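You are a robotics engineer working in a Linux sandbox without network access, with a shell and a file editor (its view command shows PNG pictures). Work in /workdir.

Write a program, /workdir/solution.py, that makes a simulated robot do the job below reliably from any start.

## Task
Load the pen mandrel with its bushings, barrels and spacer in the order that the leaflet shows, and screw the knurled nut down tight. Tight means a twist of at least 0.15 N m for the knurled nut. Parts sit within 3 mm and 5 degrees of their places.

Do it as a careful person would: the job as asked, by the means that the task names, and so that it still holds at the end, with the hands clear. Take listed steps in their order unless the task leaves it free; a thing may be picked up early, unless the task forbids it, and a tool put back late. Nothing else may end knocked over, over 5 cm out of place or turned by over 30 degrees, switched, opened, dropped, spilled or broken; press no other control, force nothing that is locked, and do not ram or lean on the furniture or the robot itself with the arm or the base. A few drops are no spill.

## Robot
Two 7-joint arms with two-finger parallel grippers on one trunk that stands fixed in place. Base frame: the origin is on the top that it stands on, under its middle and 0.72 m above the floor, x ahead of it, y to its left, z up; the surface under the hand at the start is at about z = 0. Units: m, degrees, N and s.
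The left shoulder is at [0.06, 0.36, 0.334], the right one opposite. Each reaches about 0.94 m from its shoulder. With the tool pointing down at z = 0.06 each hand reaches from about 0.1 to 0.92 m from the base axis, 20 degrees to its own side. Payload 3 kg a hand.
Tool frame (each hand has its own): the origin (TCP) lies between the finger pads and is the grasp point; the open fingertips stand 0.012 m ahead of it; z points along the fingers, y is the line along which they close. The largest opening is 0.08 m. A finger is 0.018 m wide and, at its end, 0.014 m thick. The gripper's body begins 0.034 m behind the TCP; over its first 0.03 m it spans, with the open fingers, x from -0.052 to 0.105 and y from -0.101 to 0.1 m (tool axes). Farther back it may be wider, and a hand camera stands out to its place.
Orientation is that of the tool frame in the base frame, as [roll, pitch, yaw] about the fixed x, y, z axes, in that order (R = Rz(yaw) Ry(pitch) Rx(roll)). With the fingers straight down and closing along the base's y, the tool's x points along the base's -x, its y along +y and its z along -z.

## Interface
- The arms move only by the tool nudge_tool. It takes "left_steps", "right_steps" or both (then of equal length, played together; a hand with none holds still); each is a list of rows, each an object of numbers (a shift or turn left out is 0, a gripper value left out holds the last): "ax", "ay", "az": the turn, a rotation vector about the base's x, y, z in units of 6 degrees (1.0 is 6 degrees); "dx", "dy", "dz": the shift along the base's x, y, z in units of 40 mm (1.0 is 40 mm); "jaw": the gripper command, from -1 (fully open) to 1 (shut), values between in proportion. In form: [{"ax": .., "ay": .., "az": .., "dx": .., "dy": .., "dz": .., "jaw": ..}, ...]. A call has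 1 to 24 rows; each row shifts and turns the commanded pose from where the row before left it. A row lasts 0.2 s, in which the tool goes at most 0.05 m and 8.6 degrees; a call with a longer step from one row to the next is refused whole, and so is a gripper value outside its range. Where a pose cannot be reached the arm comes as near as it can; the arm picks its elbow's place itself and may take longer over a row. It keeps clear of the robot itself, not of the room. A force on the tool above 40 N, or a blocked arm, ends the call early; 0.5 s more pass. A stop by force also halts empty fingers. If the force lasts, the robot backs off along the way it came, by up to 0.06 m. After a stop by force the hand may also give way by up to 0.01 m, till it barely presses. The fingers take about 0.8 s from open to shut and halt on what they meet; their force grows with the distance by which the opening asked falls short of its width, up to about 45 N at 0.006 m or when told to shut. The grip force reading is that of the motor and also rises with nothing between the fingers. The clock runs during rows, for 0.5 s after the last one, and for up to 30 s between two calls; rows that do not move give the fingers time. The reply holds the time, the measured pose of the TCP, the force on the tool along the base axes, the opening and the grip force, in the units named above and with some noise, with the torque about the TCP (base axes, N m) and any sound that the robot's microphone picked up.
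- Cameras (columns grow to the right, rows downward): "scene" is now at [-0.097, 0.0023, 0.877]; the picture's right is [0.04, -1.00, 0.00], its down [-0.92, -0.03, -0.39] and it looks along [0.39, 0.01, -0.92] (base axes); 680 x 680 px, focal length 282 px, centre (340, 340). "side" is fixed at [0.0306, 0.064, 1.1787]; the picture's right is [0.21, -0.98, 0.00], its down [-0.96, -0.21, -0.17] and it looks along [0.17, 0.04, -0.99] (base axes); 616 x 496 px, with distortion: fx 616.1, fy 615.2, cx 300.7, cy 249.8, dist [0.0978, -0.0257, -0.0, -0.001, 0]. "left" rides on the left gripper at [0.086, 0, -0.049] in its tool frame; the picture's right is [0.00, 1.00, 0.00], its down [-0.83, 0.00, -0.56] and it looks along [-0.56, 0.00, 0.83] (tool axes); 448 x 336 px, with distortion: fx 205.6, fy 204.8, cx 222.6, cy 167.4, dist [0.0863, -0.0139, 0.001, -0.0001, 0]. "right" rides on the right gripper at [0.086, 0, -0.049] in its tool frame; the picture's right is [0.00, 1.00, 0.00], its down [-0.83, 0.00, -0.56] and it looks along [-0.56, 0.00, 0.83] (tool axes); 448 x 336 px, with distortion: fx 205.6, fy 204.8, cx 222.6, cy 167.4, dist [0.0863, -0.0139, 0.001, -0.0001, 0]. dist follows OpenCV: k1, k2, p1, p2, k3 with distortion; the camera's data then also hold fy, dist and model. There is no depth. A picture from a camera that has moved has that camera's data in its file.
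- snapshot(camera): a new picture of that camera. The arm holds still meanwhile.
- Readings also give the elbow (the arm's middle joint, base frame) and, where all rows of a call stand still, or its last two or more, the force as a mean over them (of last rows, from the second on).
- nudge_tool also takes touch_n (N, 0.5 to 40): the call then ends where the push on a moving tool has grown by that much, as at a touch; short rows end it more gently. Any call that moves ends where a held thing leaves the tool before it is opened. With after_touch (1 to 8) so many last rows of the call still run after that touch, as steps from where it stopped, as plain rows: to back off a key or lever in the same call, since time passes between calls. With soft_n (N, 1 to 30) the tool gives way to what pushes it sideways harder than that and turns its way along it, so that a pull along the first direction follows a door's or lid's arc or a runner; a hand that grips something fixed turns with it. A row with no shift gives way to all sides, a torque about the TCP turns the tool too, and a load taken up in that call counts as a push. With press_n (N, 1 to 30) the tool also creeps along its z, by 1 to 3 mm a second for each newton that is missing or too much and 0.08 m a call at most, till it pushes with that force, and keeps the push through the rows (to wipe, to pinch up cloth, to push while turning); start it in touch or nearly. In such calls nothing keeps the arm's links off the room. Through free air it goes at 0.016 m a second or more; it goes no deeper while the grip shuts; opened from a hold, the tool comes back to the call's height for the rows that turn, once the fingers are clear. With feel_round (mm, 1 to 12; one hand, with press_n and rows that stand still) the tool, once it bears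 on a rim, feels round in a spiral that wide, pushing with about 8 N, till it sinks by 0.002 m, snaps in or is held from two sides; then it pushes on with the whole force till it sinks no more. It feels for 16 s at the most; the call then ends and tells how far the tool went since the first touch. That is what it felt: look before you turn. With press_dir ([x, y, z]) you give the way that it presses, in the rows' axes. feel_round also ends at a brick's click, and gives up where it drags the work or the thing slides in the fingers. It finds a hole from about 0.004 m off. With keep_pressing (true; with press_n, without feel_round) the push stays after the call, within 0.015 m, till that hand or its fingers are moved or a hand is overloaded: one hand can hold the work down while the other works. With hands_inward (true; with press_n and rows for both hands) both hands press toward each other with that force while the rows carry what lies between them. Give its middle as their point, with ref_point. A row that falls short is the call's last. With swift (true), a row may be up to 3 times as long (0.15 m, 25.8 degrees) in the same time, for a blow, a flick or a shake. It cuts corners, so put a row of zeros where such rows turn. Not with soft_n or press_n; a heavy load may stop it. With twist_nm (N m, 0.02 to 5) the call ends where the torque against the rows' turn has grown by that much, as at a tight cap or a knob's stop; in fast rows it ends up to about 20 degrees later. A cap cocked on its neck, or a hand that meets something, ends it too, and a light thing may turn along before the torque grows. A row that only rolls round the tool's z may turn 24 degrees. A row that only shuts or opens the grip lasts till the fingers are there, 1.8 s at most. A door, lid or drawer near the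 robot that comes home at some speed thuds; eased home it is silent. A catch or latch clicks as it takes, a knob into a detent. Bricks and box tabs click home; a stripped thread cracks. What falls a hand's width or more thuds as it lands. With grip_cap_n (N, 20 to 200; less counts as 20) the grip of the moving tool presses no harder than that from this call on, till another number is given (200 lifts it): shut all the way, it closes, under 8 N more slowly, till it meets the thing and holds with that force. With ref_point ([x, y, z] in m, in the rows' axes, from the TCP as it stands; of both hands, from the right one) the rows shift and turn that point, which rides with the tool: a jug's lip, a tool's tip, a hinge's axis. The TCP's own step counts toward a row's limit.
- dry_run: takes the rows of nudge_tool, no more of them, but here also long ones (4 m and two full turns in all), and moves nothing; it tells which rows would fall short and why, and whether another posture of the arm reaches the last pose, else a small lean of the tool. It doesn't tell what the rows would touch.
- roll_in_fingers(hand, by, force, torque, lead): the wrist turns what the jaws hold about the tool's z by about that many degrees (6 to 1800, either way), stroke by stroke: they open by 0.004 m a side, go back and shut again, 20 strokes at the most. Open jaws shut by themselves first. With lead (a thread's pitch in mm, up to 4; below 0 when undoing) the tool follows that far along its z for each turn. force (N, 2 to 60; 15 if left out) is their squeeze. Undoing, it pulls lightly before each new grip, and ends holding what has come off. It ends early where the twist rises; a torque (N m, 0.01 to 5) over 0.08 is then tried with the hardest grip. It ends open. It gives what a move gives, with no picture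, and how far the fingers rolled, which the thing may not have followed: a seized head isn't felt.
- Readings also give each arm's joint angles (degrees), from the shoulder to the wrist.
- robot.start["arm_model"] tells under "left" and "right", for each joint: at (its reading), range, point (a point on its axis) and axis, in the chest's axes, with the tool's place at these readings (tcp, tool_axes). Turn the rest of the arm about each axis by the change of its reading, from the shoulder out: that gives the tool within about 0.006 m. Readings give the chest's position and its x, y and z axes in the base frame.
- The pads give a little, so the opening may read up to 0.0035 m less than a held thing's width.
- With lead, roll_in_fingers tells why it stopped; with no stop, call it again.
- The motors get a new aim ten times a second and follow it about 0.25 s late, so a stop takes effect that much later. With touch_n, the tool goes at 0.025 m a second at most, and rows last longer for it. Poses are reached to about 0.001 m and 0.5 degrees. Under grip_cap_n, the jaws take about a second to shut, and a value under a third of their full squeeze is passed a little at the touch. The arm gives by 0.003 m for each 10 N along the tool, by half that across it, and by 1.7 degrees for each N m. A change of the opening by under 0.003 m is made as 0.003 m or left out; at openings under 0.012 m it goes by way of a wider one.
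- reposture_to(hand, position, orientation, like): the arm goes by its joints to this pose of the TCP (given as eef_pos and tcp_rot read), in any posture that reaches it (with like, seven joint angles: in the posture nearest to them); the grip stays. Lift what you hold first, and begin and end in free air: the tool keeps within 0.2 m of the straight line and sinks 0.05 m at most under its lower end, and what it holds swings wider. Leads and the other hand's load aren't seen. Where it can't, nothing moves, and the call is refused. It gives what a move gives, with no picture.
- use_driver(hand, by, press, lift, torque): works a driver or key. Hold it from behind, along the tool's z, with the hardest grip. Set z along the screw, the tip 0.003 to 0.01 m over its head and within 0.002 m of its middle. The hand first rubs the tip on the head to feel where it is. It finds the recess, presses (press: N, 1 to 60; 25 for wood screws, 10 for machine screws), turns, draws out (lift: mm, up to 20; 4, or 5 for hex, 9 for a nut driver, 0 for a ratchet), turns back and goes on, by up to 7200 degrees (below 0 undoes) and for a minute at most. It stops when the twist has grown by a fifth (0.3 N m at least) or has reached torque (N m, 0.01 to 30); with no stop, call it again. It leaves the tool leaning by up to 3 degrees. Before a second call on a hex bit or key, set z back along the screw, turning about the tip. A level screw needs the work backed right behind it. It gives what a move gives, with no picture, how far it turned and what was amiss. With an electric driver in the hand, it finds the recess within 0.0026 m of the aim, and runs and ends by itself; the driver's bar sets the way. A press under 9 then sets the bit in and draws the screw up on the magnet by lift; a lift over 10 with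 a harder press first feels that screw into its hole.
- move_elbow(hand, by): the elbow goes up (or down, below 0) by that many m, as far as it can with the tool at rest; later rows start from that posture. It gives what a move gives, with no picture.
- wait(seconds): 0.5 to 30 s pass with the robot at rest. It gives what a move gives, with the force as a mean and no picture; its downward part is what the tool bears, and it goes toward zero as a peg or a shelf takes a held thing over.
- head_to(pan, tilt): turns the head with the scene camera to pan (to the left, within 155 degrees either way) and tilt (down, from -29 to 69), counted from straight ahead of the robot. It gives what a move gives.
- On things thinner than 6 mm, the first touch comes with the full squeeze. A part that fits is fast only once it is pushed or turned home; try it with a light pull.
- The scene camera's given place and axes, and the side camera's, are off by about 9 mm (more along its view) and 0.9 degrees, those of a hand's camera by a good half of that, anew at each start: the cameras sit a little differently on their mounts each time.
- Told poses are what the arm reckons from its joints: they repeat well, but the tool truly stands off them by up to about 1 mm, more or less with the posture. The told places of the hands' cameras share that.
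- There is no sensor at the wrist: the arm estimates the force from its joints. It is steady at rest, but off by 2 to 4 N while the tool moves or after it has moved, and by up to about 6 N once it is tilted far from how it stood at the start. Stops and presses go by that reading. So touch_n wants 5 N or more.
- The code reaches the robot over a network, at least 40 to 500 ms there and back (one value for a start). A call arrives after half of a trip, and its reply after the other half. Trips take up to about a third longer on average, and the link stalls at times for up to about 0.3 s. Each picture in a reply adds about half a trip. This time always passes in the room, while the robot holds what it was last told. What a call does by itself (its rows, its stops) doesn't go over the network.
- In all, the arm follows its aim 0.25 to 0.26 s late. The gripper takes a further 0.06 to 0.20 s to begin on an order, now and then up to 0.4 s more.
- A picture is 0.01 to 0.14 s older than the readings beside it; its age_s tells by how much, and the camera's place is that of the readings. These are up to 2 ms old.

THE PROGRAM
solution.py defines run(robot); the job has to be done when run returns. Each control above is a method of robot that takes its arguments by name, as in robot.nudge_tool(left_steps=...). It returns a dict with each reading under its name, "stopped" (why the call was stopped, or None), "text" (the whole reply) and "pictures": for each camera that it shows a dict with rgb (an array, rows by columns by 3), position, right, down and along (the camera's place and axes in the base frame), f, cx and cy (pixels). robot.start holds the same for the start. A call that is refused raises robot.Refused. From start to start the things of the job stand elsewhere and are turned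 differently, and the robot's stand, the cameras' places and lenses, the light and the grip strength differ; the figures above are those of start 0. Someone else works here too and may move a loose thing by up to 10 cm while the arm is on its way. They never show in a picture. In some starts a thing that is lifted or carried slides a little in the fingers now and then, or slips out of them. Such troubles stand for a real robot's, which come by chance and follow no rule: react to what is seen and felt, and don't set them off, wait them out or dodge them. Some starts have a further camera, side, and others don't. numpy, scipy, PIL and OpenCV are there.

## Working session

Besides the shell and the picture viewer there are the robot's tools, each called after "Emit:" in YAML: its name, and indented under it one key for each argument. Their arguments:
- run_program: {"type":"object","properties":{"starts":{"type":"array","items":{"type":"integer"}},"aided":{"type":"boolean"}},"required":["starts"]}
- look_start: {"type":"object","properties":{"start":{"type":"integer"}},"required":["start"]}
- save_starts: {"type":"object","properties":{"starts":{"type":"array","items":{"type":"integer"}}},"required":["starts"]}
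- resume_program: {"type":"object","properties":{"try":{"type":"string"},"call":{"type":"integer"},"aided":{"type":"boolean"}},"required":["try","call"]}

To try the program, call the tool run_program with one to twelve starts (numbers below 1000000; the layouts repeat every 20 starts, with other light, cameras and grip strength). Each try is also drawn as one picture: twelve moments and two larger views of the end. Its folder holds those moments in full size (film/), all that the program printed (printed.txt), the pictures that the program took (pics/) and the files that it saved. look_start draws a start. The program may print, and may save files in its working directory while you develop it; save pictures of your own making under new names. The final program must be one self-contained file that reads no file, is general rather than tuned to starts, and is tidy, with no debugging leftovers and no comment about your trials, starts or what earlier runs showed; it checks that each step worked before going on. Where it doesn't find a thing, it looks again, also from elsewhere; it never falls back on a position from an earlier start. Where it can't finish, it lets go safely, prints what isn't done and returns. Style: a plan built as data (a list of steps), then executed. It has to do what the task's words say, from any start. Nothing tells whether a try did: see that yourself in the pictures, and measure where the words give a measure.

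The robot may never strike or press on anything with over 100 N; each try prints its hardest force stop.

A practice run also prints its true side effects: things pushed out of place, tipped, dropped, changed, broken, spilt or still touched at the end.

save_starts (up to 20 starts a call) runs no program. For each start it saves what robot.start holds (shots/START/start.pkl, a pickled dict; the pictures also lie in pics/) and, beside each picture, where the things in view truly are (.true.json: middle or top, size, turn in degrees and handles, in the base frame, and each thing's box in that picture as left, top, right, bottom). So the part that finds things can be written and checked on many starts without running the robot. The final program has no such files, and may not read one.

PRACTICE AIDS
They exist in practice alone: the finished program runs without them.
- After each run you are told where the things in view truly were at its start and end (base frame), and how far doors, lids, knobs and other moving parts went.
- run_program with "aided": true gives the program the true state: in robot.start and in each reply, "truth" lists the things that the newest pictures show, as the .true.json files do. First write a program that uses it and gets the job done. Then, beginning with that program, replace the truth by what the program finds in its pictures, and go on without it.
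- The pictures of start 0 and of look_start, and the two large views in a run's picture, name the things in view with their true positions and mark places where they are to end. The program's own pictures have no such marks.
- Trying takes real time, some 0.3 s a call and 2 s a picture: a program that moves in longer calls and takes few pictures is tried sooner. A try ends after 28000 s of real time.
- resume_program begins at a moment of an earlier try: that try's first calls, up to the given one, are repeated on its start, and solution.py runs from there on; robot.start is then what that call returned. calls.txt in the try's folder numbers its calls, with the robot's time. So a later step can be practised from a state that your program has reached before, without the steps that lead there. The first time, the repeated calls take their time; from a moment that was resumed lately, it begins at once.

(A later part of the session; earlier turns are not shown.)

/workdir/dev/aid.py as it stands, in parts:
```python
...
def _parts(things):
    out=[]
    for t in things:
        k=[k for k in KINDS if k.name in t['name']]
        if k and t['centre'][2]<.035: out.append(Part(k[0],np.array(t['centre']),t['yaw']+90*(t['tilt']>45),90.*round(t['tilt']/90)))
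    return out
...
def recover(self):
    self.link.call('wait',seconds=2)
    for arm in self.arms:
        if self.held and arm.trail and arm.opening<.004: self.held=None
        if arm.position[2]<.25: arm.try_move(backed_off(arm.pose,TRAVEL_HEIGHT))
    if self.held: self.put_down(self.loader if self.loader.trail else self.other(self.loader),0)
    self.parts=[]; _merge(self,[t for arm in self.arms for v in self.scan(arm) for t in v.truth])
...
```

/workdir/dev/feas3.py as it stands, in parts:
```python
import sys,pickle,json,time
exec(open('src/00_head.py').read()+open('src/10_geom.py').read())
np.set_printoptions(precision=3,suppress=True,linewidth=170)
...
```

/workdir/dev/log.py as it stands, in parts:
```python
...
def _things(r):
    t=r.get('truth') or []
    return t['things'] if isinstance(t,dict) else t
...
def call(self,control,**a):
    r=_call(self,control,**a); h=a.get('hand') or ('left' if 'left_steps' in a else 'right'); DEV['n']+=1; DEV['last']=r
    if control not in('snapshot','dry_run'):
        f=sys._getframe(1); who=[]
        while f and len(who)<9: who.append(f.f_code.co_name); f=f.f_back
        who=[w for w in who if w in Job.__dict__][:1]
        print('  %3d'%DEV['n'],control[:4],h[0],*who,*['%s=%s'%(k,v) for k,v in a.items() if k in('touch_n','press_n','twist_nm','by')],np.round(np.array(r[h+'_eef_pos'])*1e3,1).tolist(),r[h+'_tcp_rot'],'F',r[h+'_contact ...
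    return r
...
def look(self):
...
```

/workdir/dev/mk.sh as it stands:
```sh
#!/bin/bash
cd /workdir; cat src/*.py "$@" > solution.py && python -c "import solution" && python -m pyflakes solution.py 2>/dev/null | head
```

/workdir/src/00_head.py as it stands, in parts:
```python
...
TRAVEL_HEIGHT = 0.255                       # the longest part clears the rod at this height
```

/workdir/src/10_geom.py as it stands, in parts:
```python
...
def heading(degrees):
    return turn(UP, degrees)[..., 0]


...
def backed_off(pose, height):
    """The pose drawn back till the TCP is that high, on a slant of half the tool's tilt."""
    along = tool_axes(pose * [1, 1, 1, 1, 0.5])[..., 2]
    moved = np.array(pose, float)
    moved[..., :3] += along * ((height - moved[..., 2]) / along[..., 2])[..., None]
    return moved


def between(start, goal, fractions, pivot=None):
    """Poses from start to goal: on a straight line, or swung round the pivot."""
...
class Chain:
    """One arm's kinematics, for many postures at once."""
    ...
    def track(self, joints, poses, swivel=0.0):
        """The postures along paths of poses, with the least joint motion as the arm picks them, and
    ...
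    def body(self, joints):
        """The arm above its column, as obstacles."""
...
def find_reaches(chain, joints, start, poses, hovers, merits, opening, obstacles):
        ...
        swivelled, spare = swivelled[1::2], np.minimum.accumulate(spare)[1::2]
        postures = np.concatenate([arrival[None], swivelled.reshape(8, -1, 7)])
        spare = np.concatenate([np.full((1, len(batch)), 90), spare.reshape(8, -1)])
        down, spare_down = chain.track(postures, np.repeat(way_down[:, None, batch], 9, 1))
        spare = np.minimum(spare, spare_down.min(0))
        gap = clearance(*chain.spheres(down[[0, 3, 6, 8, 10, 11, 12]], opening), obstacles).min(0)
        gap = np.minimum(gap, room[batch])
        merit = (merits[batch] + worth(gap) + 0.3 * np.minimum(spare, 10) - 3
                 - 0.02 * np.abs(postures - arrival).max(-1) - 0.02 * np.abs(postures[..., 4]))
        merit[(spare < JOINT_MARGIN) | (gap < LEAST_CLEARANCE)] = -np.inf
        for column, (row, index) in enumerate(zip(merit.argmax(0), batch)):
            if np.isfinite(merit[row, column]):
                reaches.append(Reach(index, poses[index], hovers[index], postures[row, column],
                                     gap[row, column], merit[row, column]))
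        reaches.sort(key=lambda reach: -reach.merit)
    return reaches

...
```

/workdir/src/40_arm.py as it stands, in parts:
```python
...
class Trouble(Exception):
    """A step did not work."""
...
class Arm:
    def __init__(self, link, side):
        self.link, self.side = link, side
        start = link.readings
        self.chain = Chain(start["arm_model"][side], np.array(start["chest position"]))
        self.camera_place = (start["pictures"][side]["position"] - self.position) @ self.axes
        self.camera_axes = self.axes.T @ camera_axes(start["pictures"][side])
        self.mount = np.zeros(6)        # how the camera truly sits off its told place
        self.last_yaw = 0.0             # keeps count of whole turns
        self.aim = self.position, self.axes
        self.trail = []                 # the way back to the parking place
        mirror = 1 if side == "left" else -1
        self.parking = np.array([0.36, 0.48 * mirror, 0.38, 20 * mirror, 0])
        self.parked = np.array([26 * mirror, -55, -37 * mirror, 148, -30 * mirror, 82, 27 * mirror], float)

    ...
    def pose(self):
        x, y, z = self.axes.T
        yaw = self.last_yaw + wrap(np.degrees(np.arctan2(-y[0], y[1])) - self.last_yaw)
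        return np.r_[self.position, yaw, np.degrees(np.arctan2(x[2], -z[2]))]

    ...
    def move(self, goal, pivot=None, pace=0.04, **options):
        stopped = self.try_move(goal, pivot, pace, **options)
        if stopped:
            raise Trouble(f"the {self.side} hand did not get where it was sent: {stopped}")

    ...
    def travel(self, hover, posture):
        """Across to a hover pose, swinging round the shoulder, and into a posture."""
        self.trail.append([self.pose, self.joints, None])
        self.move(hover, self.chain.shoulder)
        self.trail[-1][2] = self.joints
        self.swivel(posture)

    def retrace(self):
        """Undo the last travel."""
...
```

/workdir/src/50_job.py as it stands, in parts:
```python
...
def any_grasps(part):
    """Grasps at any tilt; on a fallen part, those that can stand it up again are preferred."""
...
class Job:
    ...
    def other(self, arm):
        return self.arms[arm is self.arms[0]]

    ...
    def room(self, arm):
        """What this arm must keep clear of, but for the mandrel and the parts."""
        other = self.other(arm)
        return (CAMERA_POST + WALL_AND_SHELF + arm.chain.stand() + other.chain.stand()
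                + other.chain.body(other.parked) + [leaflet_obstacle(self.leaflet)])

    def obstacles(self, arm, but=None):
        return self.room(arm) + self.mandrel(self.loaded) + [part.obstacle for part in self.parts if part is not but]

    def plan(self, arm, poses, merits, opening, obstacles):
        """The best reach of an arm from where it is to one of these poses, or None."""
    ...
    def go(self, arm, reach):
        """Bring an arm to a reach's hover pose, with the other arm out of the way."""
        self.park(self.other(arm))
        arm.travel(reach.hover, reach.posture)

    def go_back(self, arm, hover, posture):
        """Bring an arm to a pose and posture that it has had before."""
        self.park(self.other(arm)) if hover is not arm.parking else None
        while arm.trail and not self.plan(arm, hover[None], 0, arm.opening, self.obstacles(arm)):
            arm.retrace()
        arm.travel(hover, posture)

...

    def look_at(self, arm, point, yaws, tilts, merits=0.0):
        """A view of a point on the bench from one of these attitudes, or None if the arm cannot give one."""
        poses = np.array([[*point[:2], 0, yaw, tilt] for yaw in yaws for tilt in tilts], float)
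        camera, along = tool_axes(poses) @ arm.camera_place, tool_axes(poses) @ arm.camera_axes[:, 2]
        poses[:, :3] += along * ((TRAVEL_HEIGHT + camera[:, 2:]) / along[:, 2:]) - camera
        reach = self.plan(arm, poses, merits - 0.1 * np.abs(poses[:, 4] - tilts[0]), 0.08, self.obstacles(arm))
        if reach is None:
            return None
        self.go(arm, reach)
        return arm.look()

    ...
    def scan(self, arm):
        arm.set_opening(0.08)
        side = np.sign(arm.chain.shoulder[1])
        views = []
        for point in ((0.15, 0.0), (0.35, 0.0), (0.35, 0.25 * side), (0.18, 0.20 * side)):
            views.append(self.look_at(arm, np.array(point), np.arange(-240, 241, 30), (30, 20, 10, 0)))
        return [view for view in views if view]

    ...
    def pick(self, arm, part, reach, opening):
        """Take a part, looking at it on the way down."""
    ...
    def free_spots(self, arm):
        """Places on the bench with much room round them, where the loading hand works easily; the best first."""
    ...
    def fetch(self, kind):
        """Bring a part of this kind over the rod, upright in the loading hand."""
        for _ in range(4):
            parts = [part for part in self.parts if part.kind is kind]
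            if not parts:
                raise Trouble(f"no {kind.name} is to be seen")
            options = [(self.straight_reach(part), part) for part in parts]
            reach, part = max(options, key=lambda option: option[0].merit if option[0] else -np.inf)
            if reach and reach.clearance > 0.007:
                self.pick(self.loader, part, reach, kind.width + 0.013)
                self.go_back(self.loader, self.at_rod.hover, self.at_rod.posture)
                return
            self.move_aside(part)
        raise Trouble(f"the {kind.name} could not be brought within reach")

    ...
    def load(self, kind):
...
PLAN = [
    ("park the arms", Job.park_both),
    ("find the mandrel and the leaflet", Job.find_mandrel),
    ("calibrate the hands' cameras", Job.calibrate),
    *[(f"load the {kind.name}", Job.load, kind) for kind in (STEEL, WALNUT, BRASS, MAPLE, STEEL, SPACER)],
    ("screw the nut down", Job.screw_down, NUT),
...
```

View /workdir/dev/m0.png

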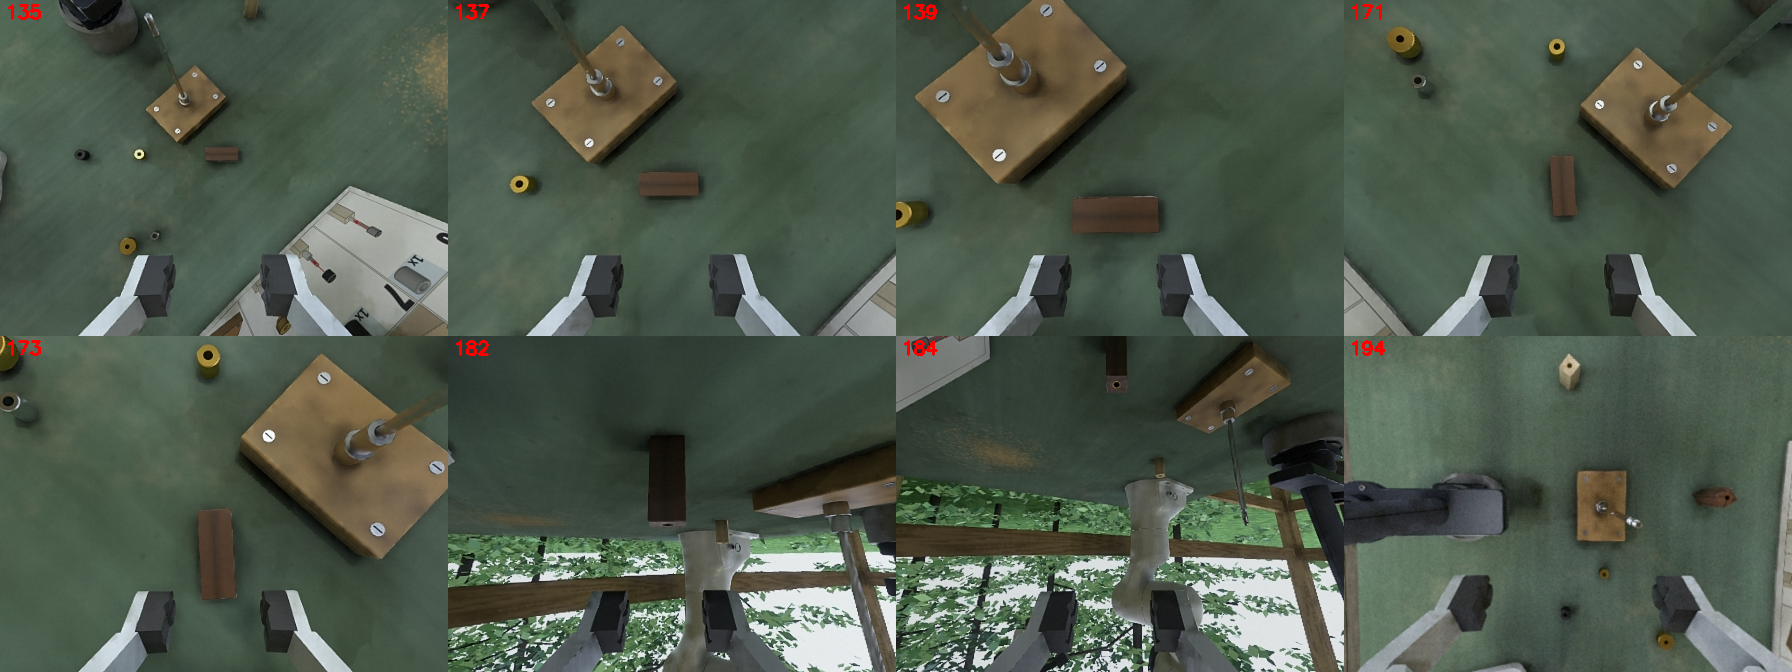

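```bash
cd /workdir; python - <<'E'
s=open('src/10_geom.py').read()
s=s.replace('''                 - 0.02 * np.abs(postures - arrival).max(-1) - 0.02 * np.abs(postures[..., 4]))''','''                 - 0.01 * np.abs(postures - arrival).max(-1) - (postures[..., 2] / 35) ** 2)''')
open('src/10_geom.py','w').write(s)
E
cat > dev/t3.py <<'E'
import pickle,json,time,sys
exec(''.join(open(f'src/{f}.py').read() for f in('00_head','10_geom')))
np.set_printoptions(precision=0,suppress=True,linewidth=170)
d=pickle.load(open(f'shots/0/start.pkl','rb'))
c=Chain(d['arm_model']['right'],np.array(d['chest position'])); print(c.limits.T)
for park in ([.40,-.50,.38,-20,0],[.39,-.46,.36,-15,0],[.40,-.40,.36,-7,0]):
    park=np.array(park); az=np.degrees(np.arctan2(park[1]+.36,park[0]-.06))
    q=c.track(np.array([az,-40,0,145,0,70,0]),np.tile(park,(6,1)))[0][-1]; print('park',q)
    for g in ([.25,.15,.255,90,0],[.25,.15,.255,0,0],[.2,0,.255,90,0],[.16,.15,.255,220,0],[.15,-.05,.255,80,0],[.3,.3,.255,90,-20]):
        g=np.array(g); qs,sp=c.track(q,between(park,g,np.linspace(0,1,19)[1:],c.shoulder)); 
        sw=c.track(qs[-1],np.tile(g,(12,2,1)),np.array([-12.,12]))[0]
        print(g*[100,100,100,1,1],qs[-1],'j3 by swivel',sw[1::2,0,2],sw[1::2,1,2])
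E
python dev/t3.py
```

```text
[[-164.  -99. -164.    6. -164.  -33. -209.]
 [ 164.   99.  164.  174.  164.  179.  119.]]
park [-22. -34.  -0. 144.  -0.  70.  -2.]
[25. 15. 26. 90.  0.] [ 27.   6.  44. 125.  -6.  51. -16.] j3 by swivel [ 27.  10.  -7. -24. -41. -58.] [60. 74. 83. 88. 93. 99.]
[25. 15. 26.  0.  0.] [ 14.   8.  56. 125.  -9.  51.  76.] j3 by swivel [ 40.  23.   6. -11. -28. -45.] [ 71.  81.  87.  92.  97. 104.]
[20.  0. 26. 90.  0.] [ 35. -26.  34. 153.  19.  50. -36.] j3 by swivel [ 20.   4. -12. -27. -41. -54.] [48. 59. 66. 69. 70. 68.]
[ 16.  15.  26. 220.   0.] [  48.    1.   31.  130.   -1.   49. -141.] j3 by swivel [ 14.  -3. -20. -37. -54. -71.] [48. 65. 81. 88. 90. 93.]
[15. -5. 26. 80.  0.] [ 42. -41.  34. 163.  27.  56. -27.] j3 by swivel [ 21.   6.  -8. -22. -36. -48.] [46. 56. 62. 65. 65. 63.]
[ 30.  30.  26.  90. -20.] [ 36.  28.  36. 105. -14.  34. -13.] j3 by swivel [ 22.   7.  -8. -24. -39. -53.] [ 49.  61.  72.  82.  92. 101.]
park [-16. -38.  -0. 150.  -0.  68.  -2.]
[25. 15. 26. 90.  0.] [ 30.   6.  40. 125.  -5.  51. -17.] j3 by swivel [ 23.   6. -11. -28. -45. -61.] [57. 72. 81. 87. 92. 98.]
[25. 15. 26.  0.  0.] [ 16.   8.  54. 125.  -8.  51.  75.] j3 by swivel [ 38.  21.   4. -13. -30. -47.] [ 70.  80.  86.  91.  97. 103.]
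[20.  0. 26. 90.  0.] [ 38. -25.  31. 154.  17.  50. -34.] j3 by swivel [ 16.   1. -15. -30. -44. -56.] [45. 57. 65. 69. 70. 69.]
[ 16.  15.  26. 220.   0.] [  53.    1.   26.  130.   -0.   49. -141.] j3 by swivel [  9.  -8. -25. -42. -59. -76.] [43. 60. 76. 86. 89. 92.]
[15. -5. 26. 80.  0.] [ 44. -40.  32. 163.  25.  55. -25.] j3 by swivel [ 18.   4. -11. -25. -38. -50.] [44. 54. 61. 65. 65. 64.]
[ 30.  30.  26.  90. -20.] [ 38.  27.  34. 105. -12.  34. -14.] j3 by swivel [ 19.   4. -11. -27. -42. -56.] [47. 59. 70. 80. 90. 99.]
park [ -7. -39.   0. 150.   0.  68.   0.]
[25. 15. 26. 90.  0.] [ 35.   6.  35. 125.  -4.  51. -17.] j3 by swivel [ 18.   1. -16. -33. -50. -66.] [52. 68. 79. 86. 91. 96.]
[25. 15. 26.  0.  0.] [ 21.   7.  50. 125.  -7.  51.  74.] j3 by swivel [ 33.  16.  -1. -18. -35. -52.] [ 66.  78.  85.  90.  95. 101.]
[20.  0. 26. 90.  0.] [ 42. -25.  27. 154.  15.  49. -32.] j3 by swivel [ 12.  -3. -19. -34. -47. -58.] [42. 54. 63. 68. 70. 69.]
[ 16.  15.  26. 220.   0.] [  58.    1.   21.  130.   -0.   49. -141.] j3 by swivel [  4. -13. -30. -47. -64. -81.] [38. 55. 71. 85. 89. 91.]
[15. -5. 26. 80.  0.] [ 47. -39.  28. 164.  22.  54. -23.] j3 by swivel [ 14.  -0. -15. -29. -41. -52.] [41. 52. 60. 64. 66. 64.]
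[ 30.  30.  26.  90. -20.] [ 41.  26.  30. 105.  -9.  34. -16.] j3 by swivel [ 16.   0. -15. -30. -45. -59.] [44. 56. 67. 78. 87. 97.]
```

```bash
cd /workdir; python - <<'E'
s=open('src/40_arm.py').read()
s=s.replace('''np.array([0.36, 0.48 * mirror, 0.38, 20 * mirror, 0])''','''np.array([0.38, 0.50 * mirror, 0.38, 24 * mirror, 0])''')
s=s.replace('''np.array([26 * mirror, -55, -37 * mirror, 148, -30 * mirror, 82, 27 * mirror], float)''','''np.array([24 * mirror, -38, 0, 147, 0, 71, 0], float)''')
open('src/40_arm.py','w').write(s)
s=open('src/50_job.py').read()
a=s.index('    def go_back'); b=s.index('    def look_at')
s=s[:a]+'''    def go_back(self, arm, pose, obstacles):
        """Bring an arm over a pose that it has had before, if need be by the way that it came."""
        while (reach := self.plan(arm, pose[None], 0, arm.opening, obstacles)) is None:
            if not arm.trail:
                raise Trouble(f"the {arm.side} arm finds no free way")
            arm.retrace()
        arm.travel(reach.hover, reach.posture)

    def park(self, arm):
        if arm.trail:
            self.go_back(arm, arm.parking, self.obstacles(arm))
            arm.trail.clear()

'''+s[b:]
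s=s.replace("other.chain.body(other.parked)","other.chain.body(other.parked if other.trail else other.joints)")
s=s.replace("self.go_back(self.loader, self.at_rod.hover, self.at_rod.posture)","self.go_back(self.loader, self.at_rod.pose, self.room(self.loader))")
open('src/50_job.py','w').write(s)
E
cat > dev/collect.py <<'E'


def collect(self):
    rng=np.random.default_rng(int(self.link.robot.start['left_eef_pos'][0]*1e4))
    def where(kind,tag):
        t=_things(self.link.call('snapshot',camera='side'))
        print(tag,[(x['centre'],x['size'],x['yaw'],x['tilt']) for x in t if kind.name in x['name']]); return t
    for part in list(self.parts):
        if part not in self.parts: continue
        try:
            g=any_grasps(part); best=[(self.plan(arm,g.poses,g.merits,g.opening,self.obstacles(arm,part)),arm) for arm in self.arms]
            best=[b for b in best if b[0]]
            if not best: continue
            reach,arm=max(best,key=lambda b:b[0].merit+3*bool(b[1].trail))
            self.pick(arm,part,reach,g.opening); arm.look()
            spots=self.free_spots(arm); spot=spots[rng.integers(4)]
            G=np.array([[*spot[:2],TRAVEL_HEIGHT,y,0] for y in range(-180,181,30)])
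            r=self.plan(arm,G,0,.04,self.obstacles(arm)); self.go(arm,r); arm.look()
            d=heading(rng.uniform(0,360))*.5; row=dict(dx=float(d[0]),dy=float(d[1])); p0=arm.position
            self.link.call('nudge_tool',**{arm.side+'_steps':[row,dict(row,jaw=0.),row,row]}); arm.aim=arm.position,arm.axes; self.held=None
            print('DROP',part.kind.name,p0,d*2)
            self.link.call('wait',seconds=1); v=arm.look(); print('   after 1s',[(x['centre'],x['yaw'],x['tilt']) for x in v.truth if part.kind.name in x['name']])
            self.link.call('wait',seconds=4); v=arm.look(); print('   after 5s',[(x['centre'],x['yaw'],x['tilt']) for x in v.truth if part.kind.name in x['name']])
            new=[p for p in _parts(v.truth) if p.kind is part.kind and not any(np.linalg.norm(q.centre-p.centre)<.004 for q in self.parts)]
            if new:
                p=new[0]; self.parts.append(p)
                G=np.array([[*p.centre[:2],.06,y,t] for y in range(-180,181,30) for t in (40,0,-30)])
                r=self.plan(arm,G,rng.uniform(0,20,len(G)),.04,self.obstacles(arm))
                if r:
                    self.go(arm,r); arm.look(); arm.move(backed_off(r.pose,.11)); arm.look(); arm.move(r.pose); arm.look(); arm.move(r.hover)
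        except Trouble as e:
            print('TROUBLE',e); self.recover()
    for arm in self.arms: self.scan(arm)
    for arm in self.arms: self.park(arm)
    print('END',_things(self.link.call('snapshot',camera='side'))[:7])
PLAN[3:]=[('collect',collect)]
E
dev/mk.sh dev/log.py dev/aid.py dev/collect.py
```

```text
(no output)
```

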